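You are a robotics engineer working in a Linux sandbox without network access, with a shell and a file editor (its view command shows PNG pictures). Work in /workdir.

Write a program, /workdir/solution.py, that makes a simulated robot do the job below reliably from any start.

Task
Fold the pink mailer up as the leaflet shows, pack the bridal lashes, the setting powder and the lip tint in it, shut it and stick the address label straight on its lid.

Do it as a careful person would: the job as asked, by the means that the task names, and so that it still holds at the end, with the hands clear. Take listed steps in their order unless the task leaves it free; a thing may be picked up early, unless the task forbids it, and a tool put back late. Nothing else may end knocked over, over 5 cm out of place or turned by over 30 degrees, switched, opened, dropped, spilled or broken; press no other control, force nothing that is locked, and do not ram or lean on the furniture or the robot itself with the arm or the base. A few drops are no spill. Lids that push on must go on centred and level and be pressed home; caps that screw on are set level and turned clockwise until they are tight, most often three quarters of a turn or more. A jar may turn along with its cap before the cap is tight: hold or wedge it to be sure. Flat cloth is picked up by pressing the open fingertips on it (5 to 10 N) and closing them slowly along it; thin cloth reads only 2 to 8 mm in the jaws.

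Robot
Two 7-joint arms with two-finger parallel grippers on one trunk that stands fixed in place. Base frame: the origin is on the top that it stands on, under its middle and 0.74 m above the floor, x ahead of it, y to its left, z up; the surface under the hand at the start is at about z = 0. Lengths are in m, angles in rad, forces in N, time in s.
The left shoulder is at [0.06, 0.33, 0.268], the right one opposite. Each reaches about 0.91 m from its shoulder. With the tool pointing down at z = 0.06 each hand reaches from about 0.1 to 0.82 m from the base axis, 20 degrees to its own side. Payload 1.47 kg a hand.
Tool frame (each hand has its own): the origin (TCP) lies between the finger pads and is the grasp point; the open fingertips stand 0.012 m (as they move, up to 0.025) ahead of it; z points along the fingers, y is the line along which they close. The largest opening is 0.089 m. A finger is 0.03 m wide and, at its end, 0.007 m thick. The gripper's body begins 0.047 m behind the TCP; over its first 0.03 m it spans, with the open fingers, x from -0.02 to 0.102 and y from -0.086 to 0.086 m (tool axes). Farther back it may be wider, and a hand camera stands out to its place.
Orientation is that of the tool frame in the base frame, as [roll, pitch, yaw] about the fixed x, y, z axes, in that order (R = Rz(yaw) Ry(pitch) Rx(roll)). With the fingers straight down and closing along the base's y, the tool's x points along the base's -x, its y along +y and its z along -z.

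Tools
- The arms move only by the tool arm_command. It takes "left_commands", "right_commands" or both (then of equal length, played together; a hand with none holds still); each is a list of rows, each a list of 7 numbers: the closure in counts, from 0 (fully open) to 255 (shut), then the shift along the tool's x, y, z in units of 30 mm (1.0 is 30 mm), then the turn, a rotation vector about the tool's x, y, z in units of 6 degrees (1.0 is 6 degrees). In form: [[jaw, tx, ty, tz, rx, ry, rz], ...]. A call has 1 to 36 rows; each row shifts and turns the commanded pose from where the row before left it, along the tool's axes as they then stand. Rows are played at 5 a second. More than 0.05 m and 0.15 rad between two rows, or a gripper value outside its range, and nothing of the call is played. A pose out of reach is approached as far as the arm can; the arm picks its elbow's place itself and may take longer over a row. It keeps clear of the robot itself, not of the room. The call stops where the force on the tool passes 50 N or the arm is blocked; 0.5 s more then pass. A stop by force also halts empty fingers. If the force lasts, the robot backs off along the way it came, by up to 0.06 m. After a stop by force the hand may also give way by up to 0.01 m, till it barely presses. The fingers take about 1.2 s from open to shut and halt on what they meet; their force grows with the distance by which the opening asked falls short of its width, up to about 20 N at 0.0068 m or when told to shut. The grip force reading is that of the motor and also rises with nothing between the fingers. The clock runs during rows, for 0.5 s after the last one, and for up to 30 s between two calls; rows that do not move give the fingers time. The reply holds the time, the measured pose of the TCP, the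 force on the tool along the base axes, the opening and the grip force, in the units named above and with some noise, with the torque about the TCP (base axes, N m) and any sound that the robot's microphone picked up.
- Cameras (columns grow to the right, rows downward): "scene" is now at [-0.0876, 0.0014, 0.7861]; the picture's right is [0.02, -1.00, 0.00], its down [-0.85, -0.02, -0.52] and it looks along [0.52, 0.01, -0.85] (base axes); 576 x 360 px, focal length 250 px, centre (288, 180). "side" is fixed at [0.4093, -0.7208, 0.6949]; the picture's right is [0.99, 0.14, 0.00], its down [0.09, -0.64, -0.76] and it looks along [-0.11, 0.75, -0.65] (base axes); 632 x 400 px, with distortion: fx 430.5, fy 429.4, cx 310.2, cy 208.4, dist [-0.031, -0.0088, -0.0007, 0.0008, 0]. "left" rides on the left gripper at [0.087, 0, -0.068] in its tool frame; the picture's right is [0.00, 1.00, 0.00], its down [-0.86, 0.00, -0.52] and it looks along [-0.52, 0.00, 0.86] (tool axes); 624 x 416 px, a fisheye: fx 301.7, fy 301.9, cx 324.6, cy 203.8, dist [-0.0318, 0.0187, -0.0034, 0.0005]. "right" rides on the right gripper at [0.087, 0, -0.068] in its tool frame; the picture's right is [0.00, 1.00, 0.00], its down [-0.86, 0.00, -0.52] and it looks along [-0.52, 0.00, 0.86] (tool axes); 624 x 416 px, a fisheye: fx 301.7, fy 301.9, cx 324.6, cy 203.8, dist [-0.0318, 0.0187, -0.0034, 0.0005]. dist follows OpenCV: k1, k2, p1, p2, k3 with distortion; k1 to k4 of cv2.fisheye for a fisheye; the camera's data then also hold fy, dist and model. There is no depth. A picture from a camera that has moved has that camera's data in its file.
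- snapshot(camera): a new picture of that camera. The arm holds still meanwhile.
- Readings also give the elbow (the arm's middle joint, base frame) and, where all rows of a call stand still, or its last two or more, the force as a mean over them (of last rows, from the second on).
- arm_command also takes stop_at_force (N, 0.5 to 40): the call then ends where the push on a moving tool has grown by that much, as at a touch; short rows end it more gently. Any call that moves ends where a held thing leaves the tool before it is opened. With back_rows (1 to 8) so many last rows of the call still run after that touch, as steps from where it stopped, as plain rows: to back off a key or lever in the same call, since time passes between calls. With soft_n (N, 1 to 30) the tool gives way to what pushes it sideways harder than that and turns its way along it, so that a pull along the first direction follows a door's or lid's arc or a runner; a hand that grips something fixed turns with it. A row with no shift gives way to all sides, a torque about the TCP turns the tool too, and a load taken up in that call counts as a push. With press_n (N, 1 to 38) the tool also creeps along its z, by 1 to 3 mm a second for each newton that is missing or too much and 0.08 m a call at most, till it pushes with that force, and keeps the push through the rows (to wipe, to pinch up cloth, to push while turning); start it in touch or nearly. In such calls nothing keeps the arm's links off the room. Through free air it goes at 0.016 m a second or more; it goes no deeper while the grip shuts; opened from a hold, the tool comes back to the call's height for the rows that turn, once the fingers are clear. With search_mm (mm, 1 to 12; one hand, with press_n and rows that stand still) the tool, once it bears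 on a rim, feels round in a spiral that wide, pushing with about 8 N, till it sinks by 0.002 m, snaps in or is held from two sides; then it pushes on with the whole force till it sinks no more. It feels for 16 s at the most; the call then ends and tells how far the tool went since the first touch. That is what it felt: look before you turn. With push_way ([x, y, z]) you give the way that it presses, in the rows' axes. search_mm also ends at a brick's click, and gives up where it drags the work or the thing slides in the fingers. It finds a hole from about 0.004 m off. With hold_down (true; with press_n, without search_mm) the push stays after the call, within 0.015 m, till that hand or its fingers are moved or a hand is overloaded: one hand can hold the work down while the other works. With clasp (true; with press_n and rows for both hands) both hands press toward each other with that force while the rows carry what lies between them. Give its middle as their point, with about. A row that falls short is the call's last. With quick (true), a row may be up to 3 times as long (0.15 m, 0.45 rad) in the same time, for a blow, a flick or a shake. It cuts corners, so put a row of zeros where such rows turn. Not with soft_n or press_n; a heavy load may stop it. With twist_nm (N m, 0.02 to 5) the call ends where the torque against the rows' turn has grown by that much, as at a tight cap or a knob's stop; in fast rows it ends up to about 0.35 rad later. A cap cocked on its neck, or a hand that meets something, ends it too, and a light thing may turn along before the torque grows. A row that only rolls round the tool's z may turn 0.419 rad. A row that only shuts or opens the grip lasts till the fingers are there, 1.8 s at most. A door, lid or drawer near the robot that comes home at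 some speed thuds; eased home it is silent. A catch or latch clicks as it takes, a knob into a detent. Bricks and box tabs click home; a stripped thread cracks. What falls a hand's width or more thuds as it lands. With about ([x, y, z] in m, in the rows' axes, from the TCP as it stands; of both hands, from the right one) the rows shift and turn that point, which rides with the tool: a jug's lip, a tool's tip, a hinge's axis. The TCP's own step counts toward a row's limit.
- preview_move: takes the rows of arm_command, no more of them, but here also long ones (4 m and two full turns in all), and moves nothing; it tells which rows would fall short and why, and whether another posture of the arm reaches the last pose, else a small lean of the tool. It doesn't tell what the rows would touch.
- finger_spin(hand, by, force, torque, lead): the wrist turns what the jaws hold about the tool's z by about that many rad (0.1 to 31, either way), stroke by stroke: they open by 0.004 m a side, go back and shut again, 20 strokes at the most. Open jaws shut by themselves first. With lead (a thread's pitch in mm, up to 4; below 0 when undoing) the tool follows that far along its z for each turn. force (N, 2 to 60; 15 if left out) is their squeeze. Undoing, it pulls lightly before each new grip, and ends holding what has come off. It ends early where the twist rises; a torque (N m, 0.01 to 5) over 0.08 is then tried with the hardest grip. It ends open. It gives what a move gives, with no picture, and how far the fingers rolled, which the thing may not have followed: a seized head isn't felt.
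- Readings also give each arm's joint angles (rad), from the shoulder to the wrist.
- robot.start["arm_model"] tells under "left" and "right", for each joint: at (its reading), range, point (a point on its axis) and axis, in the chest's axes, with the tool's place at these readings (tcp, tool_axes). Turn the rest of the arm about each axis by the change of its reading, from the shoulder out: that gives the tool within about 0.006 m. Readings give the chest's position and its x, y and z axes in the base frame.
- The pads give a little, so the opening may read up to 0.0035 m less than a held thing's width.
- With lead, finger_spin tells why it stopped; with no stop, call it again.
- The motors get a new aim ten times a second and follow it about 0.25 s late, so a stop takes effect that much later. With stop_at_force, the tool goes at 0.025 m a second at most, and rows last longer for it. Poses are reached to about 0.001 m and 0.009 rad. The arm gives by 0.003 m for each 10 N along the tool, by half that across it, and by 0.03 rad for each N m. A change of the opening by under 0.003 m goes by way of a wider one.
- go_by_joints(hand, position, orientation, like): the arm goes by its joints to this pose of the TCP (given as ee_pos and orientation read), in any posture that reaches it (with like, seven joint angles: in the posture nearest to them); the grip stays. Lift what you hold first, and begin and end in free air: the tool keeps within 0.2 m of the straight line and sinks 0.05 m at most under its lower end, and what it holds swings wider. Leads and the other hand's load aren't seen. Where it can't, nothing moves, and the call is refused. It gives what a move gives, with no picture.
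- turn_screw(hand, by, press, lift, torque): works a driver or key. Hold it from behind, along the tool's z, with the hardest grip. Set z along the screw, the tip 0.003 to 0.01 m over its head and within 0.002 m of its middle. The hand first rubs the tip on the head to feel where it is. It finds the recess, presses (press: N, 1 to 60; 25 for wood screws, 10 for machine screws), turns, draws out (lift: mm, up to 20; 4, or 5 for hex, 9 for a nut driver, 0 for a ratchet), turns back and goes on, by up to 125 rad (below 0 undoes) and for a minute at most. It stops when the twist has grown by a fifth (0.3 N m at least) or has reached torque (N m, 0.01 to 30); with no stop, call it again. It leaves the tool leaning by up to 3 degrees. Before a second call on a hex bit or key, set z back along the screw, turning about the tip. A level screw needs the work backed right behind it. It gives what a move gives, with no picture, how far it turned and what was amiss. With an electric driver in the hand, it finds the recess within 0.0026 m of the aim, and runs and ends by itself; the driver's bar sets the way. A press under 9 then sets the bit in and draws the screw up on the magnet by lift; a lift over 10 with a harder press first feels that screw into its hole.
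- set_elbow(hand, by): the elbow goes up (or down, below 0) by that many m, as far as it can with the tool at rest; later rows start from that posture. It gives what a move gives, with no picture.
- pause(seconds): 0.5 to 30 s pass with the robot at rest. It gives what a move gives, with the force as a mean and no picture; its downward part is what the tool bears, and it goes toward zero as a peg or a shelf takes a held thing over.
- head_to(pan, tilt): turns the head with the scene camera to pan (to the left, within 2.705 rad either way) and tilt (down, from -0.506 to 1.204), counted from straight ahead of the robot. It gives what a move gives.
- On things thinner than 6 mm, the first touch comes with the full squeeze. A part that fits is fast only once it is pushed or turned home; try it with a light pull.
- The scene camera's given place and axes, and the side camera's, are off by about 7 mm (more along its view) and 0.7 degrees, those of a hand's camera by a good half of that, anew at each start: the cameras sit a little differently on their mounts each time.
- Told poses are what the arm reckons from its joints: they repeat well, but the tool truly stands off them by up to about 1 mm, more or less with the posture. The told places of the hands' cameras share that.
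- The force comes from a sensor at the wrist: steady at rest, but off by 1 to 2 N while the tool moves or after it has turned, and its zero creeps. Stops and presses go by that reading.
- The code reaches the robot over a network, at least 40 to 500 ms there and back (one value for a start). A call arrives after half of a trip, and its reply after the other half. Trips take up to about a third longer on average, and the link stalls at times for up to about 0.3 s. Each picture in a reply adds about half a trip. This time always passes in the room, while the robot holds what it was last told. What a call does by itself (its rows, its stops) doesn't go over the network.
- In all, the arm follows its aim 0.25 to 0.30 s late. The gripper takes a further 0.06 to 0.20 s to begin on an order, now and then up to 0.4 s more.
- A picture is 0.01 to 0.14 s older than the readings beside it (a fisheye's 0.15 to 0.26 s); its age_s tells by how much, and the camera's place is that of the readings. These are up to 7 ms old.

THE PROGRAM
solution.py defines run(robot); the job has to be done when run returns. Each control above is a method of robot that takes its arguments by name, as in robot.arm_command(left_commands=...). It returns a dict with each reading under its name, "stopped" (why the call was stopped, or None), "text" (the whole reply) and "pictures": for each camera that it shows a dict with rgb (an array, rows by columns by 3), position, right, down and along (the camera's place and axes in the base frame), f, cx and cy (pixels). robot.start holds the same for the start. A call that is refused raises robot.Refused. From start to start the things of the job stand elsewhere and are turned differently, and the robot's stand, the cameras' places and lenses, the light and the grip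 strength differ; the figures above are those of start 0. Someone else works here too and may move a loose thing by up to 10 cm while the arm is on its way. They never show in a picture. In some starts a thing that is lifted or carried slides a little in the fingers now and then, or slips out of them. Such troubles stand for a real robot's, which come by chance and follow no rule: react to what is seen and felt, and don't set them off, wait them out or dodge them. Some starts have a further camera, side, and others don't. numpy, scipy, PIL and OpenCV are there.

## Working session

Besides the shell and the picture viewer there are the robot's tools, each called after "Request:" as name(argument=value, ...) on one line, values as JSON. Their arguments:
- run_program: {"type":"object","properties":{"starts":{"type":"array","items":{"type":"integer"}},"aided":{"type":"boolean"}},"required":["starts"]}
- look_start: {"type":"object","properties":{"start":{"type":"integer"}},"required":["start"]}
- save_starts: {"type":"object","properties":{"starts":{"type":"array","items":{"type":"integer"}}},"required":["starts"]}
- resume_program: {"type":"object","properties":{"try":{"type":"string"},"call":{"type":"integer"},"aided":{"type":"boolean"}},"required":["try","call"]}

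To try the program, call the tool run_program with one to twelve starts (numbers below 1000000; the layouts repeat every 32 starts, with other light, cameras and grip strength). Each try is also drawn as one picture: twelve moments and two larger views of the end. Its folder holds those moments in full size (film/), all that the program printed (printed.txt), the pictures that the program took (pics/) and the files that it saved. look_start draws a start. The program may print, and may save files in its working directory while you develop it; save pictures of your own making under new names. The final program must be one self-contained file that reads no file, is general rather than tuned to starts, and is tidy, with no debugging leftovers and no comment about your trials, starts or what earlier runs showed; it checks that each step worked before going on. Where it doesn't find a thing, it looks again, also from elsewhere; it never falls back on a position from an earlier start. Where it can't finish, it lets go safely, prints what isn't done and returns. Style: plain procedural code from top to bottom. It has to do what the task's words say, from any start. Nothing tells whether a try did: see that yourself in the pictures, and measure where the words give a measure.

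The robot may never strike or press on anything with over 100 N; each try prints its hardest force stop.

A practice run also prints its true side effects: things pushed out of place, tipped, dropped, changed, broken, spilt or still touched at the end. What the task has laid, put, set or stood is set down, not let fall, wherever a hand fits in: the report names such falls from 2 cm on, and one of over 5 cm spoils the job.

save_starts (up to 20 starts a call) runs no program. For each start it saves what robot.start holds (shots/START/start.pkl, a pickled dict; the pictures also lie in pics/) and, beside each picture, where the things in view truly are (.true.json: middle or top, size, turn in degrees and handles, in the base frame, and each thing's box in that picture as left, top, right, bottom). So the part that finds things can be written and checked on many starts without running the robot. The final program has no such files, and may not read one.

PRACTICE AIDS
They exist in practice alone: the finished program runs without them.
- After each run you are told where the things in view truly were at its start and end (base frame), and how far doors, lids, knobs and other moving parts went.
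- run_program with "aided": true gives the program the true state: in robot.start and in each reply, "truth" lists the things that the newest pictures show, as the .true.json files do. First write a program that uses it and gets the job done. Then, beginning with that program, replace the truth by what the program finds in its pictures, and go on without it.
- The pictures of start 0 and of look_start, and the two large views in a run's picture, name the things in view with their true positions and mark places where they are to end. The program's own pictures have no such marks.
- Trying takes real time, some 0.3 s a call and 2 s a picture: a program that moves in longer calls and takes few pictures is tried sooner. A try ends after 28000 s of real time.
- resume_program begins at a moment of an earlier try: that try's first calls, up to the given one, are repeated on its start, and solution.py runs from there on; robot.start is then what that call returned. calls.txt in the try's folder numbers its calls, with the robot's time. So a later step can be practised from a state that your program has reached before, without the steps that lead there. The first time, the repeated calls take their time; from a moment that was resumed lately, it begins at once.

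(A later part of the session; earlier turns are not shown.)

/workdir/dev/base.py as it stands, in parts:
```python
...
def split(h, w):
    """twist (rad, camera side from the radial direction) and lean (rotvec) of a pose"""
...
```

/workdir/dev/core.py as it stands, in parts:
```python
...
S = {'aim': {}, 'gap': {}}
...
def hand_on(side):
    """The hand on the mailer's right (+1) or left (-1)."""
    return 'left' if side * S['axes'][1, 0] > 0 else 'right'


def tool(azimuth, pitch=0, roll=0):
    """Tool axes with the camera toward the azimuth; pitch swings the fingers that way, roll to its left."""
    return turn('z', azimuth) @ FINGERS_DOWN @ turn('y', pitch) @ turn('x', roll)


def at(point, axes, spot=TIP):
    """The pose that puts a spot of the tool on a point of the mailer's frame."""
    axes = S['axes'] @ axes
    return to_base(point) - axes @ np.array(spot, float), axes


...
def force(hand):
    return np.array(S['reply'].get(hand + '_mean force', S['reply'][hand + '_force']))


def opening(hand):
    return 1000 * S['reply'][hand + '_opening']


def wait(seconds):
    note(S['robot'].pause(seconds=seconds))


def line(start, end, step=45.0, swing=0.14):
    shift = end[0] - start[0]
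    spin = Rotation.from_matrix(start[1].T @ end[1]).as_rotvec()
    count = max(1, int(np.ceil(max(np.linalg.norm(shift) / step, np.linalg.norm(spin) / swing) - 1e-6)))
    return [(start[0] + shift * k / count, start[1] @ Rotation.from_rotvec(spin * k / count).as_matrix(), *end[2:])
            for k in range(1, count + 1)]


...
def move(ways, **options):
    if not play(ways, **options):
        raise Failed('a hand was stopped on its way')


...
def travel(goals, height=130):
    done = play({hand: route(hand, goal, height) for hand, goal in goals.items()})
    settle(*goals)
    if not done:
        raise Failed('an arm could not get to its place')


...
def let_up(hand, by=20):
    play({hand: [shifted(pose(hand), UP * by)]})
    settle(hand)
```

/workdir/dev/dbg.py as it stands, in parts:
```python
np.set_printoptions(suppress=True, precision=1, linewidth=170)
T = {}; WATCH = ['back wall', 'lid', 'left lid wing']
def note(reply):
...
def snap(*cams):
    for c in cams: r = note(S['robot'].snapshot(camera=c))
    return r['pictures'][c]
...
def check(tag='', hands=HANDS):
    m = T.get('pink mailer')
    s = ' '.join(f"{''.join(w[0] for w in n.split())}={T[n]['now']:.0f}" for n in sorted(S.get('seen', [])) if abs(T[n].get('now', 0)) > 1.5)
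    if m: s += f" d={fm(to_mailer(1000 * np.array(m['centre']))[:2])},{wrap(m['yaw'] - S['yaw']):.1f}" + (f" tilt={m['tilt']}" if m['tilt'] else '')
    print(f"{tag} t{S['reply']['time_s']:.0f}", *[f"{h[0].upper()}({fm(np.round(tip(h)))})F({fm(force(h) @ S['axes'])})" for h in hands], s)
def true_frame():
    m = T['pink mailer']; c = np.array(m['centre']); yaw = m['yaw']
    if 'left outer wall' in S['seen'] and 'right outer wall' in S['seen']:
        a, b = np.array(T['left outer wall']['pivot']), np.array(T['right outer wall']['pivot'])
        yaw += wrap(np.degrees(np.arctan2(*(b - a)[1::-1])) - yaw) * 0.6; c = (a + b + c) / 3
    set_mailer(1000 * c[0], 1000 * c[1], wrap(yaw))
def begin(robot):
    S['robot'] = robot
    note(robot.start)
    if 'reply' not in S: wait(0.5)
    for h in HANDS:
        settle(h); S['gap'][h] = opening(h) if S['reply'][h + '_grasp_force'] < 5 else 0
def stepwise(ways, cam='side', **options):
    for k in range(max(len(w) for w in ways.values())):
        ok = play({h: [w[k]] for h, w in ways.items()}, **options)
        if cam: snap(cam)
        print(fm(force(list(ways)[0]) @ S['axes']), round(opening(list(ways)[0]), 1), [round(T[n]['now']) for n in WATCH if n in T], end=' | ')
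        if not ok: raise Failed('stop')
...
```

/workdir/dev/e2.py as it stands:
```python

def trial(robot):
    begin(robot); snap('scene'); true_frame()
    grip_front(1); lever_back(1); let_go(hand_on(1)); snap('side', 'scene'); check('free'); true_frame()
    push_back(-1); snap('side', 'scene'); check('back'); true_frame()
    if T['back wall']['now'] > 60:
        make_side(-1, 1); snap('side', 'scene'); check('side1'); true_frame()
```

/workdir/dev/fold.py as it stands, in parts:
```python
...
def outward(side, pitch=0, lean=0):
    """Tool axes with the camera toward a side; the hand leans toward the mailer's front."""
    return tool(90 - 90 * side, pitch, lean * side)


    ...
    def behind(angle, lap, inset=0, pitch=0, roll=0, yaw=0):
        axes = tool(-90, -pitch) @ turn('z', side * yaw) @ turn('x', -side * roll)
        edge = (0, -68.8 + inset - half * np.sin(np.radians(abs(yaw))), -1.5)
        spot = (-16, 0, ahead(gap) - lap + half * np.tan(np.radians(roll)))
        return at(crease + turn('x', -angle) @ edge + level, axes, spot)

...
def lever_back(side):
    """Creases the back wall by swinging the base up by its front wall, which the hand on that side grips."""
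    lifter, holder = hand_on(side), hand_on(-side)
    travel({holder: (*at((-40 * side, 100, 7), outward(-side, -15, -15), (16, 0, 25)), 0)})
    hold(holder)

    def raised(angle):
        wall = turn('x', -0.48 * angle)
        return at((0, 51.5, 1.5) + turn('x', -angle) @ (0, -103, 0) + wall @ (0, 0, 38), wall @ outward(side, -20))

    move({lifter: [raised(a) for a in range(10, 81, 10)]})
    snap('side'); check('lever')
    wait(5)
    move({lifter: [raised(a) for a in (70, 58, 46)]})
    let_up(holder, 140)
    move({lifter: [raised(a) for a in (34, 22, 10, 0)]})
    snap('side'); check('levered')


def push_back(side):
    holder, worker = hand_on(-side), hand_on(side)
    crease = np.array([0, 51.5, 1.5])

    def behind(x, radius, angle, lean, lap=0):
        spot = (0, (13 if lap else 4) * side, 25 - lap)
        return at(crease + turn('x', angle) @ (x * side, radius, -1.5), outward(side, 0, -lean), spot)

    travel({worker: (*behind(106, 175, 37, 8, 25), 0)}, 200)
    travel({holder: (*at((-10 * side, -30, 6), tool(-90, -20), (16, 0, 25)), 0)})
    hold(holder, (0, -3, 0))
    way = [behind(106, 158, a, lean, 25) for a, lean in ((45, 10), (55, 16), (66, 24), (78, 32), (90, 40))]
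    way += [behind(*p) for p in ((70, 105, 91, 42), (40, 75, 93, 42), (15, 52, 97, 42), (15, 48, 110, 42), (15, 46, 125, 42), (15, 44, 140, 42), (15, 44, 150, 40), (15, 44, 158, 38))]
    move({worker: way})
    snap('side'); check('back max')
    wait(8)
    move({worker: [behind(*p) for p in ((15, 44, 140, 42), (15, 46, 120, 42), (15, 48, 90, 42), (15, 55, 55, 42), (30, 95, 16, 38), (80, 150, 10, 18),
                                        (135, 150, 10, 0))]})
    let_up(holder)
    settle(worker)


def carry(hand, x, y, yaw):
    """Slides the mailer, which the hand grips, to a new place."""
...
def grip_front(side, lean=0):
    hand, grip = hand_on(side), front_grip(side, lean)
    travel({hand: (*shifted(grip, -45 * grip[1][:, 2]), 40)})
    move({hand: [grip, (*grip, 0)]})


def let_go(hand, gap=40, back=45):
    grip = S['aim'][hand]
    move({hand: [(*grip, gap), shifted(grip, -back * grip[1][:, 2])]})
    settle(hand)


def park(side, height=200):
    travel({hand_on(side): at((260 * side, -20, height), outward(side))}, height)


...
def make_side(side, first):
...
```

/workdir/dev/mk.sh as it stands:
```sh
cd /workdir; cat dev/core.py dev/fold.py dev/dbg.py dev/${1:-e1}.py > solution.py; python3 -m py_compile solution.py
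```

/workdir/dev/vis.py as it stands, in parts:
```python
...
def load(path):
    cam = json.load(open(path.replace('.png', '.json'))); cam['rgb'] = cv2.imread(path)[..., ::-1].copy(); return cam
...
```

Request:
resume_program(try="039_start0", call=19, aided=true)

```text
start 0: the program ran to its end; ended at 72 s after 11 calls; force stops 0; side effects: gift back is still touched; picture: runs/043_start0/film.png
truly, at the start (base frame, m): pink mailer middle [0.304, 0.05, 0.002], turned 94.0 degrees; bridal lashes middle [0.377, -0.289, 0.013], turned 89.0 degrees; pink mailer inside top [0.3, 0.05, 0.003], turned 94.0 degrees; setting powder middle [0.221, -0.285, 0.013], turned 89.0 degrees; lip tint middle [0.299, -0.287, 0.014], turned 89.0 degrees; address label middle [0.313, 0.386, 0.076], turned 79.0 degrees; pink mailer right front ear middle [0.381, 0.168, 0.002], turned to -0.0 degrees (shut 90.0, open 0.0); pink mailer front wall middle [0.39, 0.056, 0.002], turned to 0.0 degrees (shut 90.0, open 0.0); pink mailer right outer wall middle [0.296, 0.178, 0.002], turned to -0.0 degrees (shut 90.0, open 0.0); order tray middle [0.297, -0.287, 0.006], turned 89.0 degrees; pink mailer right wall top middle [0.294, 0.215, 0.002], turned to -0.0 degrees (shut 90.0, open 0.0); pink mailer left inner wall middle [0.317, -0.152, 0.002], turned to -0.0 degrees (shut 90.0, open 0.0); pink mailer right inner wall middle [0.291, 0.252, 0.002], turned to -0.0 degrees (shut 90.0, open 0.0); pink mailer left front ear middle [0.396, -0.057, 0.002], turned to -0.0 degrees (shut 90.0, open 0.0); pink mailer left wall top middle [0.315, -0.116, 0.002], turned to -0.0 degrees (shut 90.0, open 0.0); pink mailer right back ear middle [0.213, 0.157, 0.002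], turned to 0.0 degrees (shut 90.0, open 0.0)
truly, at the end (base frame, m): pink mailer middle [0.362, 0.065, 0.022], turned 90.0 degrees; bridal lashes middle [0.377, -0.289, 0.013], turned 89.0 degrees; pink mailer inside top [0.358, 0.064, 0.022], turned 90.0 degrees; setting powder middle [0.221, -0.285, 0.013], turned 89.0 degrees; lip tint middle [0.299, -0.287, 0.014], turned 89.0 degrees; address label middle [0.313, 0.386, 0.076], turned 79.0 degrees; pink mailer back wall middle [0.28, 0.064, 0.002], turned to 23.4 degrees (shut 90.0, open 0.0); pink mailer lid middle [0.196, 0.064, 0.002], turned to 0.5 degrees (shut 90.0, open 0.0); pink mailer left back ear middle [0.282, -0.048, 0.002], turned to 0.6 degrees (shut 90.0, open 0.0); pink mailer left lid wing middle [0.197, -0.043, 0.002], turned to 0.8 degrees (shut 90.0, open 0.0); pink mailer front wall middle [0.398, 0.065, 0.075], turned to 86.0 degrees (shut 90.0, open 0.0); pink mailer left outer wall middle [0.362, -0.063, 0.024], turned to 2.8 degrees (shut 90.0, open 0.0); pink mailer right back ear middle [0.281, 0.177, 0.002], turned to 0.2 degrees (shut 90.0, open 0.0); pink mailer tuck flap middle [0.115, 0.064, 0.002], turned to -0.0 degrees (shut 90.0, open 0.0); pink mailer right lid wing middle [0.196, 0.171, 0.002], turned to 0.2 degrees (shut 90.0, open 0.0); pink mailer left wall top middle [0.361, -0.101, 0.025], turned to -0.0 degrees (shut 90.0, open 0.0)
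truly, parts that move: pink mailer right front ear turns from 90 (shut) to 0 (open) degrees: -0 at the start, -10.5 to -0 on the way, -10.5 at the end; pink mailer front wall turns from 90 (shut) to 0 (open) degrees: 0 at the start, 0 to 89.8 on the way, 86 at the end; pink mailer right outer wall turns from 90 (shut) to 0 (open) degrees: -0 at the start, -0 to -0 on the way, 0 at the end; pink mailer right wall top turns from 90 (shut) to 0 (open) degrees: -0 at the start, -0 to -0 on the way, 0 at the end; pink mailer left inner wall turns from 90 (shut) to 0 (open) degrees: -0 at the start, -0 to -0 on the way, -0 at the end; pink mailer right inner wall turns from 90 (shut) to 0 (open) degrees: -0 at the start, -0 to -0 on the way, -0 at the end; pink mailer left front ear turns from 90 (shut) to 0 (open) degrees: -0 at the start, -10.5 to -0 on the way, -10.5 at the end; pink mailer left wall top turns from 90 (shut) to 0 (open) degrees: -0 at the start, -0 to -0 on the way, -0 at the end
lever t65 L(1,57,132)F(1.6,0.7,-3.3) R(-21,99,5)F(-8,3.4,34.1) bw=23 fw=86 low=2 rfe=-10 d=2.7,4.3,0.2 tilt=24
   ! stopped in row 1 (left hand): the held thing left the tool; the commanded pose is now the measured one
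FAILED a hand was stopped on its way ['trial:449', 'lever_back:254', 'move:133']
at fail t72 L(0,57,132)F(2,1.2,-3) R(-21,99,5)F(-6.3,3.8,33.2) bw=23 fw=86 low=3 d=3.7,4.3,0.2 tilt=23
```

```bash
cd /workdir && ls runs/043_start0 runs/043_start0/film runs/043_start0/pics | tr '\n' ' '; python3 - <<'E'
import cv2,glob
a=cv2.imread(glob.glob('runs/043_start0/pics/*side.png')[0]); b=cv2.imread('runs/042_start0/pics/036_side.png')
import numpy as np
cv2.imwrite('tmp/a.png',cv2.resize(np.hstack([b[0:300,170:480],a[0:300,170:480]]),None,fx=2,fy=2,interpolation=cv2.INTER_CUBIC))
E
```

```text
runs/043_start0: calls.txt film film.png pics printed.txt solution.py  runs/043_start0/film: 00_50s.png 01_52s.png 02_52s.png 03_59s.png 04_59s.png 05_65s.png 06_65s.png 07_71s.png 08_71s.png 09_72s.png 10_72s.png 11_72s.png  runs/043_start0/pics: 028_scene.json 028_scene.png 037_side.json 037_side.png 041_scene.json 041_scene.png 
```

View /workdir/tmp/a.png

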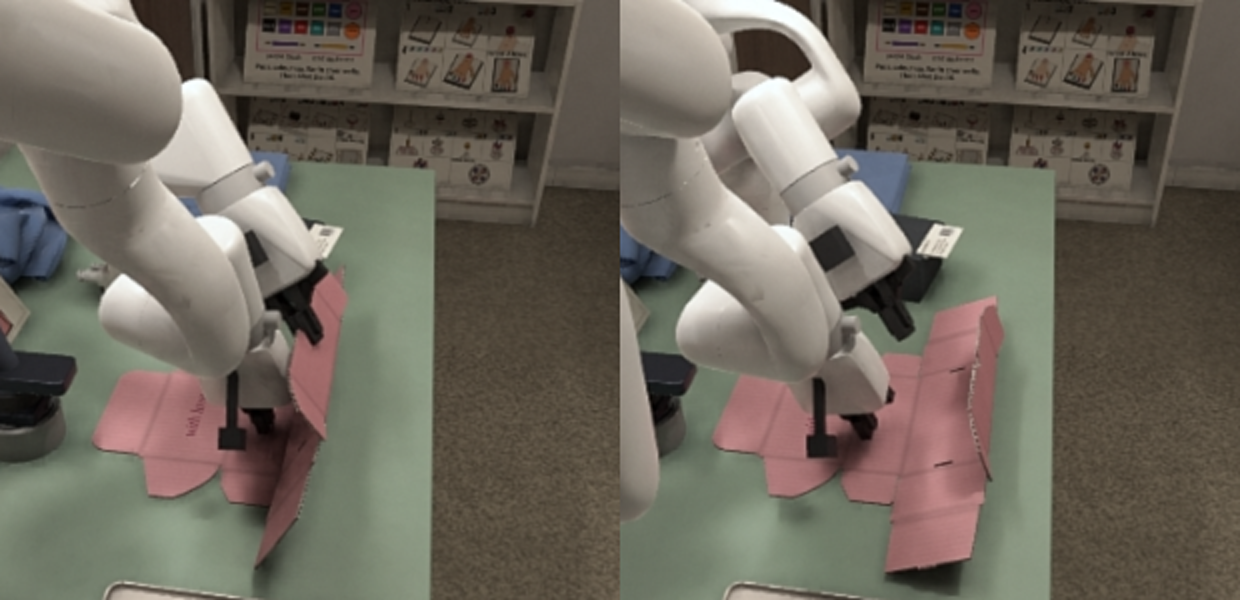

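```bash
cd /workdir && python3 - <<'E'
s=open('dev/fold.py').read()
s=s.replace("move({lifter: [raised(a) for a in range(10, 81, 10)]})","stepwise({lifter: [raised(a) for a in range(0, 81, 10)]})")
open('dev/fold.py','w').write(s)
s=open('dev/dbg.py').read()
s=s.replace("['back wall', 'lid', 'left lid wing']","['back wall', 'front wall']").replace("round(opening(list(ways)[0]), 1), [","round(opening(list(ways)[0]), 1), S['reply'][list(ways)[0] + '_grasp_force'], [")
open('dev/dbg.py','w').write(s)
E
sh dev/mk.sh e2
```

```text
(no output)
```

Request:
resume_program(try="039_start0", call=19, aided=true)

```text
start 0: the program ran to its end; ended at 74 s after 25 calls; force stops 0; side effects: gift front is still touched; gift back is still touched; picture: runs/044_start0/film.png
truly, at the start (base frame, m): pink mailer middle [0.304, 0.05, 0.002], turned 94.0 degrees; bridal lashes middle [0.377, -0.289, 0.013], turned 89.0 degrees; pink mailer inside top [0.3, 0.05, 0.003], turned 94.0 degrees; setting powder middle [0.221, -0.285, 0.013], turned 89.0 degrees; lip tint middle [0.299, -0.287, 0.014], turned 89.0 degrees; address label middle [0.313, 0.386, 0.076], turned 79.0 degrees; pink mailer right front ear middle [0.381, 0.168, 0.002], turned to -0.0 degrees (shut 90.0, open 0.0); pink mailer front wall middle [0.39, 0.056, 0.002], turned to 0.0 degrees (shut 90.0, open 0.0); pink mailer right outer wall middle [0.296, 0.178, 0.002], turned to -0.0 degrees (shut 90.0, open 0.0); order tray middle [0.297, -0.287, 0.006], turned 89.0 degrees; pink mailer right wall top middle [0.294, 0.215, 0.002], turned to -0.0 degrees (shut 90.0, open 0.0); pink mailer left inner wall middle [0.317, -0.152, 0.002], turned to -0.0 degrees (shut 90.0, open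 0.0); pink mailer right inner wall middle [0.291, 0.252, 0.002], turned to -0.0 degrees (shut 90.0, open 0.0); pink mailer left front ear middle [0.396, -0.057, 0.002], turned to -0.0 degrees (shut 90.0, open 0.0); pink mailer left wall top middle [0.315, -0.116, 0.002], turned to -0.0 degrees (shut 90.0, open 0.0); pink mailer right back ear middle [0.213, 0.157, 0.002], turned to 0.0 degrees (shut 90.0, open 0.0)
truly, at the end (base frame, m): pink mailer middle [0.333, 0.062, 0.05], turned 90.0 degrees; bridal lashes middle [0.377, -0.289, 0.013], turned 89.0 degrees; pink mailer inside top [0.33, 0.062, 0.047], turned 90.0 degrees; setting powder middle [0.221, -0.285, 0.013], turned 89.0 degrees; lip tint middle [0.299, -0.287, 0.014], turned 89.0 degrees; address label middle [0.313, 0.386, 0.076], turned 79.0 degrees; pink mailer front wall middle [0.332, 0.062, 0.126], turned to 54.6 degrees (shut 90.0, open 0.0); pink mailer back wall middle [0.28, 0.063, 0.002], turned to 69.1 degrees (shut 90.0, open 0.0); pink mailer lid middle [0.195, 0.063, 0.002], turned to 0.5 degrees (shut 90.0, open 0.0); pink mailer left back ear middle [0.281, -0.05, 0.002], turned to 0.6 degrees (shut 90.0, open 0.0); pink mailer left lid wing middle [0.196, -0.044, 0.002], turned to 0.8 degrees (shut 90.0, open 0.0); pink mailer right front ear middle [0.336, 0.175, 0.128], turned to -10.5 degrees (shut 90.0, open 0.0); pink mailer left outer wall middle [0.331, -0.066, 0.05], turned to 1.3 degrees (shut 90.0, open 0.0); pink mailer left front ear middle [0.335, -0.05, 0.128], turned to -10.5 degrees (shut 90.0, open 0.0); pink mailer right back ear middle [0.282, 0.175, 0.002], turned to 0.1 degrees (shut 90.0, open 0.0); pink mailer tuck flap middle [0.115, 0.064, 0.002], turned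 to -0.0 degrees (shut 90.0, open 0.0)
truly, parts that move: pink mailer right front ear turns from 90 (shut) to 0 (open) degrees: -0 at the start, -10.5 to -0 on the way, -10.5 at the end; pink mailer front wall turns from 90 (shut) to 0 (open) degrees: 0 at the start, 0 to 89.8 on the way, 54.6 at the end; pink mailer right outer wall turns from 90 (shut) to 0 (open) degrees: -0 at the start, -0 to 0.3 on the way, 0.3 at the end; pink mailer right wall top turns from 90 (shut) to 0 (open) degrees: -0 at the start, -0 to -0 on the way, 0 at the end; pink mailer left inner wall turns from 90 (shut) to 0 (open) degrees: -0 at the start, -0 to -0 on the way, -0 at the end; pink mailer right inner wall turns from 90 (shut) to 0 (open) degrees: -0 at the start, -0 to -0 on the way, -0 at the end; pink mailer left front ear turns from 90 (shut) to 0 (open) degrees: -0 at the start, -10.5 to -0 on the way, -10.5 at the end; pink mailer left wall top turns from 90 (shut) to 0 (open) degrees: -0 at the start, -0 to -0 on the way, 0 at the end
2.8,-0.6,-1.6 2.6 17.7 [0, 90] | 2.7,0.4,-3.9 2.6 17.1 [9, 85] | 4.5,0.3,-5.1 3.3 17.5 [19, 80] | 4.1,-0.1,-5.2 3.3 17.3 [29, 75] | 5.5,-0.4,-5 3.3 17.2 [39, 70] | 5.1,-0.1,-4.8 3.3 17.0 [49, 65] | 6.6,-1.4,-4 3.3 17.0 [59, 60] | 5.7,-1.3,-4.2 3.3 17.4 [69, 55] |    ! stopped in row 1 (left hand): the arm was blocked (arm near the robot's body); the commanded pose is now the measured one
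3.8,-0.7,-3.8 3.3 17.7 [69, 54] | FAILED stop ['trial:449', 'lever_back:251', 'stepwise:441']
at fail t74 L(1,36,129)F(3.8,-0.7,-3.8) R(-22,100,6)F(-8.2,5.3,31.3) bw=69 fw=55 lfe=-10 rfe=-10 d=0.6,33.3,0.2 tilt=69
```

```bash
cd /workdir
python3 - <<'E'
s=open('dev/fold.py').read()
s=s.replace("stepwise({lifter: [raised(a) for a in range(0, 81, 10)]})","move({lifter: [raised(a) for a in range(10, 81, 10)]})").replace("-0.48 * angle","-0.42 * angle")
open('dev/fold.py','w').write(s)
open('dev/e2.py','w').write('''
def trial(robot):
    begin(robot); snap('scene'); true_frame()
    grip_front(1); carry('left', 410, 45, 90); lever_back(1); carry('left', 355, 45, 90); let_go(hand_on(1)); snap('side', 'scene'); check('free'); true_frame()
    push_back(-1); snap('side', 'scene'); check('back'); true_frame()
    if T['back wall']['now'] > 60:
        make_side(-1, 1); snap('side', 'scene'); check('side1'); true_frame()
''')
E
sh dev/mk.sh e2
```

```text
(no output)
```

Request:
resume_program(try="039_start0", call=19, aided=true)

```text
start 0: the program ran to its end; ended at 88 s after 21 calls; force stops 1, the hardest at 50 N; side effects: gift front is still touched; picture: runs/045_start0/film.png
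truly, at the start (base frame, m): pink mailer middle [0.304, 0.05, 0.002], turned 94.0 degrees; bridal lashes middle [0.377, -0.289, 0.013], turned 89.0 degrees; pink mailer inside top [0.3, 0.05, 0.003], turned 94.0 degrees; setting powder middle [0.221, -0.285, 0.013], turned 89.0 degrees; lip tint middle [0.299, -0.287, 0.014], turned 89.0 degrees; address label middle [0.313, 0.386, 0.076], turned 79.0 degrees; pink mailer right front ear middle [0.381, 0.168, 0.002], turned to -0.0 degrees (shut 90.0, open 0.0); pink mailer front wall middle [0.39, 0.056, 0.002], turned to 0.0 degrees (shut 90.0, open 0.0); pink mailer right outer wall middle [0.296, 0.178, 0.002], turned to -0.0 degrees (shut 90.0, open 0.0); order tray middle [0.297, -0.287, 0.006], turned 89.0 degrees; pink mailer right wall top middle [0.294, 0.215, 0.002], turned to -0.0 degrees (shut 90.0, open 0.0); pink mailer left inner wall middle [0.317, -0.152, 0.002], turned to -0.0 degrees (shut 90.0, open 0.0); pink mailer right inner wall middle [0.291, 0.252, 0.002], turned to -0.0 degrees (shut 90.0, open 0.0); pink mailer left front ear middle [0.396, -0.057, 0.002], turned to -0.0 degrees (shut 90.0, open 0.0); pink mailer left wall top middle [0.315, -0.116, 0.002], turned to -0.0 degrees (shut 90.0, open 0.0); pink mailer right back ear middle [0.213, 0.157, 0.002], turned to 0.0 degrees (shut 90.0, open 0.0)
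truly, at the end (base frame, m): pink mailer middle [0.336, 0.078, 0.002], turned 36.0 degrees; bridal lashes middle [0.377, -0.289, 0.013], turned 89.0 degrees; pink mailer inside top [0.334, 0.082, 0.003], turned 36.0 degrees; setting powder middle [0.221, -0.285, 0.013], turned 89.0 degrees; lip tint middle [0.299, -0.287, 0.014], turned 89.0 degrees; address label middle [0.313, 0.386, 0.076], turned 79.0 degrees; pink mailer front wall middle [0.365, 0.038, 0.036], turned to 93.3 degrees (shut 90.0, open 0.0); pink mailer left inner wall middle [0.172, -0.041, 0.002], turned to -0.0 degrees (shut 90.0, open 0.0); pink mailer right front ear middle [0.459, 0.101, 0.035], turned to -10.5 degrees (shut 90.0, open 0.0); pink mailer left wall top middle [0.202, -0.019, 0.002], turned to -0.0 degrees (shut 90.0, open 0.0); pink mailer left front ear middle [0.277, -0.031, 0.035], turned to -10.5 degrees (shut 90.0, open 0.0); pink mailer right outer wall middle [0.44, 0.154, 0.002], turned to 0.2 degrees (shut 90.0, open 0.0); pink mailer left outer wall middle [0.233, 0.003, 0.002], turned to 0.2 degrees (shut 90.0, open 0.0); pink mailer back wall middle [0.286, 0.147, 0.011], turned to 15.4 degrees (shut 90.0, open 0.0); pink mailer left back ear middle [0.196, 0.079, 0.011], turned to 0.7 degrees (shut 90.0, open 0.0); pink mailer right wall top middle [0.471, 0.176, 0.002], turned to -0.0 degrees (shut 90.0, open 0.0)
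truly, parts that move: pink mailer right front ear turns from 90 (shut) to 0 (open) degrees: -0 at the start, -10.5 to -0 on the way, -10.5 at the end; pink mailer front wall turns from 90 (shut) to 0 (open) degrees: 0 at the start, 0 to 93.4 on the way, 93.3 at the end; pink mailer right outer wall turns from 90 (shut) to 0 (open) degrees: -0 at the start, -0 to 0.5 on the way, 0.2 at the end; pink mailer right wall top turns from 90 (shut) to 0 (open) degrees: -0 at the start, -0 to -0 on the way, -0 at the end; pink mailer left inner wall turns from 90 (shut) to 0 (open) degrees: -0 at the start, -0 to -0 on the way, -0 at the end; pink mailer right inner wall turns from 90 (shut) to 0 (open) degrees: -0 at the start, -0 to -0 on the way, -0 at the end; pink mailer left front ear turns from 90 (shut) to 0 (open) degrees: -0 at the start, -10.5 to -0 on the way, -10.5 at the end; pink mailer left wall top turns from 90 (shut) to 0 (open) degrees: -0 at the start, -0 to -0 on the way, -0 at the end
lever t66 L(2,53,133)F(6.1,-1.8,-2.9) R(-23,100,7)F(-9.6,5.7,32.9) bw=79 fw=45 lfe=-10 low=2 rfe=-10 d=2,42,0.0 tilt=79
levered t76 L(-0,-52,39)F(1.4,0,-1) R(-30,104,144)F(0.5,1.5,-0.9) bw=36 fw=90 lfe=-10 rfe=-10 d=1,-1,0.0
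free t81 L(15,-51,81)F(2,0.4,-1.3) R(-30,49,144)F(0.7,1.6,-0.6) bw=35 fw=82 lfe=-10 rfe=-10 d=-0,3,0.0 tilt=19
   ! stopped in row 17 (left hand): the force on the tool passed its limit at 50 N (the readings are from after the stop); the commanded pose is now the measured one
FAILED an arm could not get to its place ['trial:450', 'push_back:269', 'travel:179']
at fail t88 L(6,-18,65)F(1.3,0.4,2.7) R(-106,202,79)F(0.7,0.6,-0.7) bw=15 fw=93 lfe=-10 rfe=-10 d=32.7,16,-54.0
```

```bash
cd /workdir
python3 - <<'E'
s=open('dev/fold.py').read()
a=s.index("    move({lifter: [raised(a) for a in range(10, 81, 10)]})"); b=s.index('def push_back')
s=s[:a]+'''    move({lifter: [raised(a) for a in range(12, 73, 12)]})
    snap('side'); check('lever')
    wait(2)
    move({lifter: [raised(a) for a in (58, 46, 34)]})
    let_up(holder, 70)
    beside = outward(-side, -15)
    move({lifter: [raised(a) for a in (22, 10, 0)], holder: [at((-55 * side, y, z), beside) for y, z in ((80, 85), (55, 80), (25, 50), (15, 9))]})
    let_go(lifter)
    snap('side'); check('levered')


'''+s[b:]
s=s.replace('''behind(106, 175, 37, 8, 25), 0)}, 200)
    travel({holder: (*at((-10 * side, -30, 6), tool(-90, -20), (16, 0, 25)), 0)})
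''','''behind(106, 175, 31, 8, 25), 0)}, 200)
    move({holder: [at((-30 * side, 15, 5), outward(-side)), at((-10 * side, 10, 5), tool(-90)), at((-10 * side, -14, 5), tool(-90)),
                   at((-10 * side, -30, 5), tool(-90, -17), (16, 0, 25))]})
''')
s=s.replace("((45, 10), (55, 16)","((36, 8), (45, 10), (55, 16)")
open('dev/fold.py','w').write(s)
open('dev/e2.py','w').write('''
def trial(robot):
    begin(robot); snap('scene'); true_frame()
    park(1); grip_front(-1); carry('right', 385, 45, 90); lever_back(-1); true_frame()
    push_back(-1); snap('side', 'scene'); check('back'); true_frame()
    if T['back wall']['now'] > 60:
        make_side(-1, 1); snap('side', 'scene'); check('side1'); true_frame()
''')
E
sh dev/mk.sh e2
```

```text
(no output)
```

Request:
resume_program(try="039_start0", call=19, aided=true)

```text
start 0: the program ran to its end; ended at 92 s after 22 calls; force stops 0; side effects: gift is still touched; gift front is still touched; gift left dust is still touched; picture: runs/046_start0/film.png
truly, at the start (base frame, m): pink mailer middle [0.304, 0.05, 0.002], turned 94.0 degrees; bridal lashes middle [0.377, -0.289, 0.013], turned 89.0 degrees; pink mailer inside top [0.3, 0.05, 0.003], turned 94.0 degrees; setting powder middle [0.221, -0.285, 0.013], turned 89.0 degrees; lip tint middle [0.299, -0.287, 0.014], turned 89.0 degrees; address label middle [0.313, 0.386, 0.076], turned 79.0 degrees; pink mailer right front ear middle [0.381, 0.168, 0.002], turned to -0.0 degrees (shut 90.0, open 0.0); pink mailer front wall middle [0.39, 0.056, 0.002], turned to 0.0 degrees (shut 90.0, open 0.0); pink mailer right outer wall middle [0.296, 0.178, 0.002], turned to -0.0 degrees (shut 90.0, open 0.0); order tray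 middle [0.297, -0.287, 0.006], turned 89.0 degrees; pink mailer right wall top middle [0.294, 0.215, 0.002], turned to -0.0 degrees (shut 90.0, open 0.0); pink mailer left inner wall middle [0.317, -0.152, 0.002], turned to -0.0 degrees (shut 90.0, open 0.0); pink mailer right inner wall middle [0.291, 0.252, 0.002], turned to -0.0 degrees (shut 90.0, open 0.0); pink mailer left front ear middle [0.396, -0.057, 0.002], turned to -0.0 degrees (shut 90.0, open 0.0); pink mailer left wall top middle [0.315, -0.116, 0.002], turned to -0.0 degrees (shut 90.0, open 0.0); pink mailer right back ear middle [0.213, 0.157, 0.002], turned to 0.0 degrees (shut 90.0, open 0.0)
truly, at the end (base frame, m): pink mailer middle [0.386, 0.045, 0.002], turned 90.0 degrees; bridal lashes middle [0.377, -0.289, 0.013], turned 89.0 degrees; pink mailer inside top [0.382, 0.045, 0.003], turned 90.0 degrees; setting powder middle [0.221, -0.285, 0.013], turned 89.0 degrees; lip tint middle [0.299, -0.287, 0.014], turned 89.0 degrees; address label middle [0.313, 0.386, 0.076], turned 79.0 degrees; pink mailer front wall middle [0.443, 0.045, 0.035], turned to 81.9 degrees (shut 90.0, open 0.0); pink mailer left lid wing middle [0.268, -0.063, 0.099], turned to 2.2 degrees (shut 90.0, open 0.0); pink mailer back wall middle [0.314, 0.045, 0.03], turned to 53.8 degrees (shut 90.0, open 0.0); pink mailer right front ear middle [0.446, 0.157, 0.034], turned to -10.5 degrees (shut 90.0, open 0.0); pink mailer tuck flap middle [0.223, 0.044, 0.167], turned to -0.0 degrees (shut 90.0, open 0.0); pink mailer lid middle [0.267, 0.044, 0.099], turned to 3.2 degrees (shut 90.0, open 0.0); pink mailer right outer wall middle [0.386, 0.173, 0.002], turned to 0.6 degrees (shut 90.0, open 0.0); pink mailer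 left front ear middle [0.447, -0.067, 0.034], turned to -10.5 degrees (shut 90.0, open 0.0); pink mailer left back ear middle [0.316, -0.068, 0.028], turned to 0.1 degrees (shut 90.0, open 0.0); pink mailer right back ear middle [0.315, 0.157, 0.028], turned to 0.4 degrees (shut 90.0, open 0.0)
truly, parts that move: pink mailer right front ear turns from 90 (shut) to 0 (open) degrees: -0 at the start, -10.5 to -0 on the way, -10.5 at the end; pink mailer front wall turns from 90 (shut) to 0 (open) degrees: 0 at the start, 0 to 89.8 on the way, 81.9 at the end; pink mailer right outer wall turns from 90 (shut) to 0 (open) degrees: -0 at the start, -0 to 1.5 on the way, 0.6 at the end; pink mailer right wall top turns from 90 (shut) to 0 (open) degrees: -0 at the start, -0 to -0 on the way, -0 at the end; pink mailer left inner wall turns from 90 (shut) to 0 (open) degrees: -0 at the start, -0 to -0 on the way, -0 at the end; pink mailer right inner wall turns from 90 (shut) to 0 (open) degrees: -0 at the start, -0 to -0 on the way, -0 at the end; pink mailer left front ear turns from 90 (shut) to 0 (open) degrees: -0 at the start, -10.5 to -0 on the way, -10.5 at the end; pink mailer left wall top turns from 90 (shut) to 0 (open) degrees: -0 at the start, -0 to -0 on the way, 0 at the end
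lever t71 L(24,102,6)F(7.2,7.1,34) R(0,40,132)F(6.2,0.1,-3.8) bw=72 fw=48 lfe=-10 rfe=-10 d=-0,37,0.0 tilt=72
levered t80 L(55,15,9)F(1.4,0.5,-1.8) R(-16,-51,81)F(0.8,1.1,-0.4) bw=31 fw=86 lfe=-10 rfe=-10 d=-0,2,0.0 tilt=3
   ! right hand out of reach, approached as far as the arm can: row 4 (row 4: joint 3, 7 at its end (1 is at the shoulder); short by 0.024 m and 0.122 rad)
FAILED a hand was stopped on its way ['trial:453', 'push_back:276', 'move:133']
at fail t92 L(9,-25,6)F(7.3,1.2,33.6) R(-106,142,105)F(0.5,0.9,-1.3) bw=54 fw=82 lfe=-10 llw=2 l=3 rfe=-10 d=-0.3,-3.3,0.2
```

```bash
cd /workdir && python3 - <<'E'
import pickle, numpy as np
np.set_printoptions(suppress=True,precision=2,linewidth=150)
d=pickle.load(open('shots/0/start.pkl','rb'))
m=d['arm_model']['right']
print(m if not isinstance(m,dict) else '\n'.join(f'{k}: {v}' for k,v in m.items()))
for s in range(32):
    d=pickle.load(open(f'shots/{s}/start.pkl','rb'))
    if s%3==0: print(s,np.array(d['left_joint angles']),np.array(d['right_joint angles']))
E
```

```text
at: [1.08891, -0.68906, -0.63059, 2.23681, -0.38572, 1.49313, -2.53771]
range: [[-3.05433, 3.05433], [-2.02458, 2.05949], [-3.05433, 3.05433], [-0.05236, 3.15905], [-3.05433, 3.05433], [-1.65806, 3.10669], [-3.05433, 3.05433]]
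point: [[0.06, -0.33, 0.0], [0.06, -0.33, 0.0], [-0.0263, -0.4951, 0.2262], [0.0163, -0.4804, 0.2531], [0.318, -0.307, 0.2998], [0.318, -0.307, 0.2998], [0.3809, -0.2635, 0.2031]]
axis: [[0.0, 0.0, 1.0], [-0.8861, 0.4634, 0.0], [-0.2947, -0.5635, 0.7718], [-0.5048, 0.7776, 0.3749], [0.8201, 0.5676, -0.073], [-0.5691, 0.8222, -0.0003], [0.004, 0.0024, -1.0]]
slides: [False, False, False, False, False, False, False]
tcp: [0.3815, -0.2632, 0.0533]
tool_axes: [[-1.0, -0.0016, -0.004], [-0.0016, 1.0, 0.0024], [0.004, 0.0024, -1.0]]
0 [ 0.83 -0.2  -0.34  2.05 -0.07  1.27 -2.62] [ 1.09 -0.69 -0.63  2.24 -0.39  1.49 -2.54]
3 [ 0.53 -0.05  0.01  2.04  0.    1.15 -2.6 ] [ 1.59 -0.6  -1.01  2.01 -0.5   1.49 -2.42]
6 [-1.51 -0.25 -0.03  2.2  -0.01  1.2   1.6 ] [ 0.56  0.19  0.18  1.57 -0.04  1.38 -2.4 ]
9 [ 0.69  0.25  0.07  1.67 -0.02  1.23 -2.38] [-1.01 -0.42  0.38  2.21  0.16  1.33  2.44]
12 [ 0.76 -0.37 -0.15  2.12 -0.05  1.39 -2.51] [ 1.07 -0.53 -0.43  2.21 -0.21  1.42 -2.41]
15 [ 0.87 -0.33 -0.23  2.12 -0.08  1.35 -2.47] [ 1.15 -0.39 -0.69  2.27 -0.27  1.2  -2.55]
18 [-1.52 -0.26 -0.03  1.97 -0.01  1.43  1.6 ] [ 0.76  0.05  0.09  1.78 -0.    1.31 -2.3 ]
21 [ 0.33  0.29  0.38  1.57 -0.11  1.3  -2.42] [-1.38 -0.27 -0.05  2.12 -0.01  1.28  1.72]
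24 [ 0.49  0.14  0.21  1.54 -0.03  1.46 -2.44] [ 1.36 -0.92 -0.79  2.16 -0.61  1.7  -2.42]
27 [ 0.49  0.19  0.25  1.55 -0.05  1.41 -2.4 ] [-1.52 -0.27 -0.02  2.1  -0.01  1.31  1.6 ]
30 [ 0.57  0.17  0.14  1.74 -0.02  1.24 -2.43] [-1.18 -0.27 -0.02  2.11 -0.01  1.3   1.95]
```

```bash
cd /workdir && cat >> dev/dbg.py <<'E'
LOG = []
_play = play
def play(ways, step=45.0, **options):
    import sys
    before = {h: (S['aim'][h], list(S['reply'][h + '_joint angles'])) for h in ways}
    ok = _play(ways, step, **options)
    f = sys._getframe(1); names = []
    while f: names.append(f'{f.f_code.co_name}:{f.f_lineno}'); f = f.f_back
    for h, way in ways.items():
        LOG.append(dict(hand=h, q0=before[h][1], q1=list(S['reply'][h + '_joint angles']), ok=ok, t=S['reply']['time_s'], F=force(h), at=names[:4],
                        path=[before[h][0]] + [q for a, b in zip([before[h][0]] + way, way) for q in line(a, b, step)]))
    return ok
_run = run
def run(robot):
    import pickle
    try: _run(robot)
    finally: pickle.dump(LOG, open('log.pkl', 'wb'))
E
cat > dev/arm.py <<'E'
import pickle, numpy as np
from scipy.spatial.transform import Rotation as Rot
M = pickle.load(open('/workdir/shots/0/start.pkl', 'rb'))['arm_model']
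def rot(a, t):
    K = np.array([[0, -a[2], a[1]], [a[2], 0, -a[0]], [-a[1], a[0], 0]]); return np.eye(3) + np.sin(t) * K + (1 - np.cos(t)) * K @ K
def fk(hand, q):
    m = M[hand]; R = np.eye(3); t = np.array([0, 0, 268.]); pts = []; axs = []
    for k in range(7):
        a = np.array(m['axis'][k]); a /= np.linalg.norm(a); p = 1000 * np.array(m['point'][k])
        pts.append(R @ p + t); axs.append(R @ a)
        r = rot(a, q[k] - m['at'][k]); t = t + R @ (p - r @ p); R = R @ r
    return R @ (1000 * np.array(m['tcp'])) + t, R @ np.array(m['tool_axes']).T, np.array(pts), np.array(axs)
def jac(hand, q):
    p, R, pts, axs = fk(hand, q)
    return p, R, np.vstack([np.cross(axs, p - pts).T / 1000, axs.T])
E
sh dev/mk.sh e2
```

```text
(no output)
```

Request:
resume_program(try="039_start0", call=19, aided=true)

```text
start 0: the program ran to its end; ended at 93 s after 22 calls; force stops 1, the hardest at 50 N; side effects: gift front is still touched; picture: runs/047_start0/film.png
truly, at the start (base frame, m): pink mailer middle [0.304, 0.05, 0.002], turned 94.0 degrees; bridal lashes middle [0.377, -0.289, 0.013], turned 89.0 degrees; pink mailer inside top [0.3, 0.05, 0.003], turned 94.0 degrees; setting powder middle [0.221, -0.285, 0.013], turned 89.0 degrees; lip tint middle [0.299, -0.287, 0.014], turned 89.0 degrees; address label middle [0.313, 0.386, 0.076], turned 79.0 degrees; pink mailer right front ear middle [0.381, 0.168, 0.002], turned to -0.0 degrees (shut 90.0, open 0.0); pink mailer front wall middle [0.39, 0.056, 0.002], turned to 0.0 degrees (shut 90.0, open 0.0); pink mailer right outer wall middle [0.296, 0.178, 0.002], turned to -0.0 degrees (shut 90.0, open 0.0); order tray middle [0.297, -0.287, 0.006], turned 89.0 degrees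; pink mailer right wall top middle [0.294, 0.215, 0.002], turned to -0.0 degrees (shut 90.0, open 0.0); pink mailer left inner wall middle [0.317, -0.152, 0.002], turned to -0.0 degrees (shut 90.0, open 0.0); pink mailer right inner wall middle [0.291, 0.252, 0.002], turned to -0.0 degrees (shut 90.0, open 0.0); pink mailer left front ear middle [0.396, -0.057, 0.002], turned to -0.0 degrees (shut 90.0, open 0.0); pink mailer left wall top middle [0.315, -0.116, 0.002], turned to -0.0 degrees (shut 90.0, open 0.0); pink mailer right back ear middle [0.213, 0.157, 0.002], turned to 0.0 degrees (shut 90.0, open 0.0)
truly, at the end (base frame, m): pink mailer middle [0.388, 0.046, 0.002], turned 91.0 degrees; bridal lashes middle [0.377, -0.289, 0.013], turned 89.0 degrees; pink mailer inside top [0.384, 0.046, 0.003], turned 91.0 degrees; setting powder middle [0.221, -0.285, 0.013], turned 89.0 degrees; lip tint middle [0.299, -0.287, 0.014], turned 89.0 degrees; address label middle [0.313, 0.386, 0.076], turned 79.0 degrees; pink mailer front wall middle [0.446, 0.046, 0.035], turned to 78.8 degrees (shut 90.0, open 0.0); pink mailer left lid wing middle [0.237, -0.063, 0.065], turned to 0.9 degrees (shut 90.0, open 0.0); pink mailer right front ear middle [0.449, 0.158, 0.033], turned to -10.5 degrees (shut 90.0, open 0.0); pink mailer back wall middle [0.307, 0.045, 0.02], turned to 32.3 degrees (shut 90.0, open 0.0); pink mailer tuck flap middle [0.168, 0.044, 0.109], turned to -0.0 degrees (shut 90.0, open 0.0); pink mailer lid middle [0.236, 0.044, 0.065], turned to 0.2 degrees (shut 90.0, open 0.0); pink mailer right outer wall middle [0.386, 0.174, 0.002], turned to 0.3 degrees (shut 90.0, open 0.0); pink mailer left front ear middle [0.451, -0.066, 0.033],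 turned to -10.5 degrees (shut 90.0, open 0.0); pink mailer left back ear middle [0.309, -0.068, 0.019], turned to 0.1 degrees (shut 90.0, open 0.0); pink mailer left outer wall middle [0.389, -0.082, 0.002], turned to 0.5 degrees (shut 90.0, open 0.0)
truly, parts that move: pink mailer right front ear turns from 90 (shut) to 0 (open) degrees: -0 at the start, -10.5 to -0 on the way, -10.5 at the end; pink mailer front wall turns from 90 (shut) to 0 (open) degrees: 0 at the start, 0 to 89.8 on the way, 78.8 at the end; pink mailer right outer wall turns from 90 (shut) to 0 (open) degrees: -0 at the start, -0 to 1.3 on the way, 0.3 at the end; pink mailer right wall top turns from 90 (shut) to 0 (open) degrees: -0 at the start, -0 to -0 on the way, -0 at the end; pink mailer left inner wall turns from 90 (shut) to 0 (open) degrees: -0 at the start, -0 to -0 on the way, -0 at the end; pink mailer right inner wall turns from 90 (shut) to 0 (open) degrees: -0 at the start, -0 to -0 on the way, -0 at the end; pink mailer left front ear turns from 90 (shut) to 0 (open) degrees: -0 at the start, -10.5 to -0 on the way, -10.5 at the end; pink mailer left wall top turns from 90 (shut) to 0 (open) degrees: -0 at the start, -0 to -0 on the way, -0 at the end
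lever t70 L(24,101,6)F(7.1,7.2,31.8) R(-0,39,132)F(4.2,0,-3.6) bw=72 fw=48 lfe=-10 rfe=-10 d=-0,37,0.0 tilt=72
levered t81 L(55,16,8)F(1.9,0.3,-1.7) R(-15,-51,81)F(1.2,1.2,-0.4) bw=30 fw=86 lfe=-10 rfe=-10 d=-0,2,0.0 tilt=3
   ! stopped in row 3 (left hand): the force on the tool passed its limit at 50 N (the readings are from after the stop); the commanded pose is now the measured one
FAILED a hand was stopped on its way ['trial:470', 'push_back:276', 'move:133']
at fail t93 L(11,-25,7)F(3.1,0.9,-0.5) R(-108,188,75)F(0.8,0.7,-0.8) bw=32 fw=79 lfe=-10 rfe=-10 d=1,-5,1.0
```

```bash
cd /workdir && cat > tmp/j.py <<'E'
import pickle,sys,glob,numpy as np
sys.path.insert(0,'dev'); from arm import *
L=pickle.load(open(glob.glob(f'runs/{sys.argv[1]}*/log.pkl')[0],'rb'))
for e in L:
    if len(sys.argv)>2 and e['hand']!=sys.argv[2]: continue
    p,R,pts,_=fk(e['hand'],e['q1'])
    print(e['hand'][0],'%.0f'%e['t'],len(e['path']),np.degrees(e['q0']).round().astype(int),np.degrees(e['q1']).round().astype(int),'el',pts[3].round().astype(int),'wr',pts[5].round().astype(int),[a for a in e['at'] if a.split(':')[0] not in('move','travel')][0])
E
python3 tmp/j.py 047
```

```text
l 55 11 [ 13   0  17 143  34  32  91] [ -4 -28   5 144   3  64  89] el [-31 319 551] wr [311 321 472] park:317
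r 57 9 [ 38 -34 -13 147  -8  66 117] [ 50  11  -8 129  34  30 105] el [ 135 -251  545] wr [344 -66 331] grip_front:306
r 60 4 [ 50  11  -8 129  34  30 105] [ 52  19  -7 127  41  25 100] el [ 154 -220  528] wr [342 -44 290] grip_front:307
r 62 9 [ 52  19  -7 127  41  25 100] [ 50  19  -8 126  41  27  97] el [ 160 -223  527] wr [360 -57 291] carry:294
l 65 11 [ -4 -28   5 144   3  64  89] [ 48  -1  11 171  25 -12 125] el [ 83 290 562] wr [153 175 238] lever_back:244
l 66 3 [ 48  -1  11 171  25 -12 125] [ 48   0  10 171  22 -13 127] el [ 89 284 561] wr [156 178 233] hold:185
l 67 3 [ 48   0  10 171  22 -13 127] [ 48   1  10 172  21 -14 128] el [ 90 283 560] wr [155 179 231] hold:187
r 70 7 [ 50  19  -8 126  41  27  97] [ -6 -17  65 156   6  -2 141] el [   2 -276  555] wr [ 186 -104  311] lever_back:251
r 75 4 [ -6 -17  65 156   6  -2 141] [-18  11  61 141 -20  11 147] el [ 152 -311  550] wr [ 312 -108  313] lever_back:254
l 77 3 [ 48   1  10 172  21 -14 128] [ 30 -25  31 172  34  12 120] el [-26 349 552] wr [146 173 302] let_up:191
r 79 4 [-17  11  61 141 -20  10 147] [-13  31  52 127 -21  22 141] el [ 244 -329  502] wr [ 388 -103  275] lever_back:257
l 79 6 [ 30 -25  31 172  34  12 120] [ 24   5  11 152  39  19  88] el [126 290 555] wr [294 169 272] lever_back:257
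r 81 3 [-13  31  52 127 -21  22 141] [-24  26  63 129 -16  27 138] el [ 217 -349  520] wr [ 384 -115  318] let_go:312
r 85 14 [-24  26  63 129 -16  27 138] [-102   23  173  166  -18   36  175] el [  53 -396  558] wr [ 127 -138  333] push_back:270
l 89 19 [ 24   5  11 152  39  19  88] [ 17  23  18 121   4  50  32] el [210 267 517] wr [415  97 288] push_back:271
l 90 3 [ 17  23  18 121   4  50  32] [ 17  24  17 121   3  49  32] el [212 266 516] wr [416  97 286] hold:185
l 91 3 [ 17  24  17 121   3  49  32] [ 18  24  17 122   2  48  32] el [211 265 516] wr [414  97 285] hold:187
r 93 16 [-102   23  173  166  -18   36  175] [-101   24  167  164  -22   38  174] el [  58 -402  557] wr [ 147 -139  342] push_back:276
```

```bash
cd /workdir && cat >> dev/arm.py <<'E'
def follow(hand, q, path, sub=6):
    q = np.array(q, float); out = []
    for a, b in zip(path, path[1:]):
        w = Rot.from_matrix(b[1] @ a[1].T).as_rotvec()
        for k in range(1, sub + 1):
            gp, gR = a[0] + (b[0] - a[0]) * k / sub, Rot.from_rotvec(w * k / sub).as_matrix() @ a[1]
            p, R, J = jac(hand, q)
            e = np.r_[(gp - p) / 1000, Rot.from_matrix(gR @ R.T).as_rotvec()]
            q = q + J.T @ np.linalg.solve(J @ J.T + 1e-5 * np.eye(6), e)
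        out.append(q)
    return out
E
cat > tmp/j2.py <<'E'
import pickle,sys,glob,numpy as np
sys.path.insert(0,'dev'); from arm import *
L=pickle.load(open(glob.glob(f'runs/{sys.argv[1]}*/log.pkl')[0],'rb'))
for e in L:
    qs=follow(e['hand'],e['q0'],e['path'])
    print(e['hand'][0],'%.0f'%e['t'],len(e['path']),np.degrees(qs[-1]).round().astype(int),np.degrees(e['q1']).round().astype(int))
E
python3 tmp/j2.py 047
```

```text
l 55 11 [ -3 -28   4 144   2  64  89] [ -4 -28   5 144   3  64  89]
r 57 9 [ 51  12  -8 129  34  30 105] [ 50  11  -8 129  34  30 105]
r 60 4 [ 50  19  -5 127  39  25 101] [ 52  19  -7 127  41  25 100]
r 62 9 [ 50  19  -8 126  41  27  97] [ 50  19  -8 126  41  27  97]
l 65 11 [ 64  -2  -5 173  22 -12 128] [ 48  -1  11 171  25 -12 125]
l 66 3 [ 48  -1  11 171  26 -12 124] [ 48   0  10 171  22 -13 127]
l 67 3 [ 47   2  10 171  20 -14 129] [ 48   1  10 172  21 -14 128]
r 70 7 [ 57  -7  -8 149 -70   9 199] [ -6 -17  65 156   6  -2 141]
r 75 4 [-15  10  58 141 -17  10 144] [-18  11  61 141 -20  11 147]
l 77 3 [ 26 -25  36 170  41  12 116] [ 30 -25  31 172  34  12 120]
r 79 4 [-13  32  53 127 -22  22 142] [-13  31  52 127 -21  22 141]
l 79 6 [ 24   5  11 152  38  19  89] [ 24   5  11 152  39  19  88]
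r 81 3 [-24  26  63 129 -14  27 137] [-24  26  63 129 -16  27 138]
r 85 14 [-83  25 152 164 -31  39 185] [-102   23  173  166  -18   36  175]
l 89 19 [ 17  24  18 121   3  50  32] [ 17  23  18 121   4  50  32]
l 90 3 [ 17  24  18 121   3  50  32] [ 17  24  17 121   3  49  32]
l 91 3 [ 18  24  17 122   3  48  32] [ 18  24  17 122   2  48  32]
r 93 16 [-127  -16  187  137  -83   34  224] [-101   24  167  164  -22   38  174]
```

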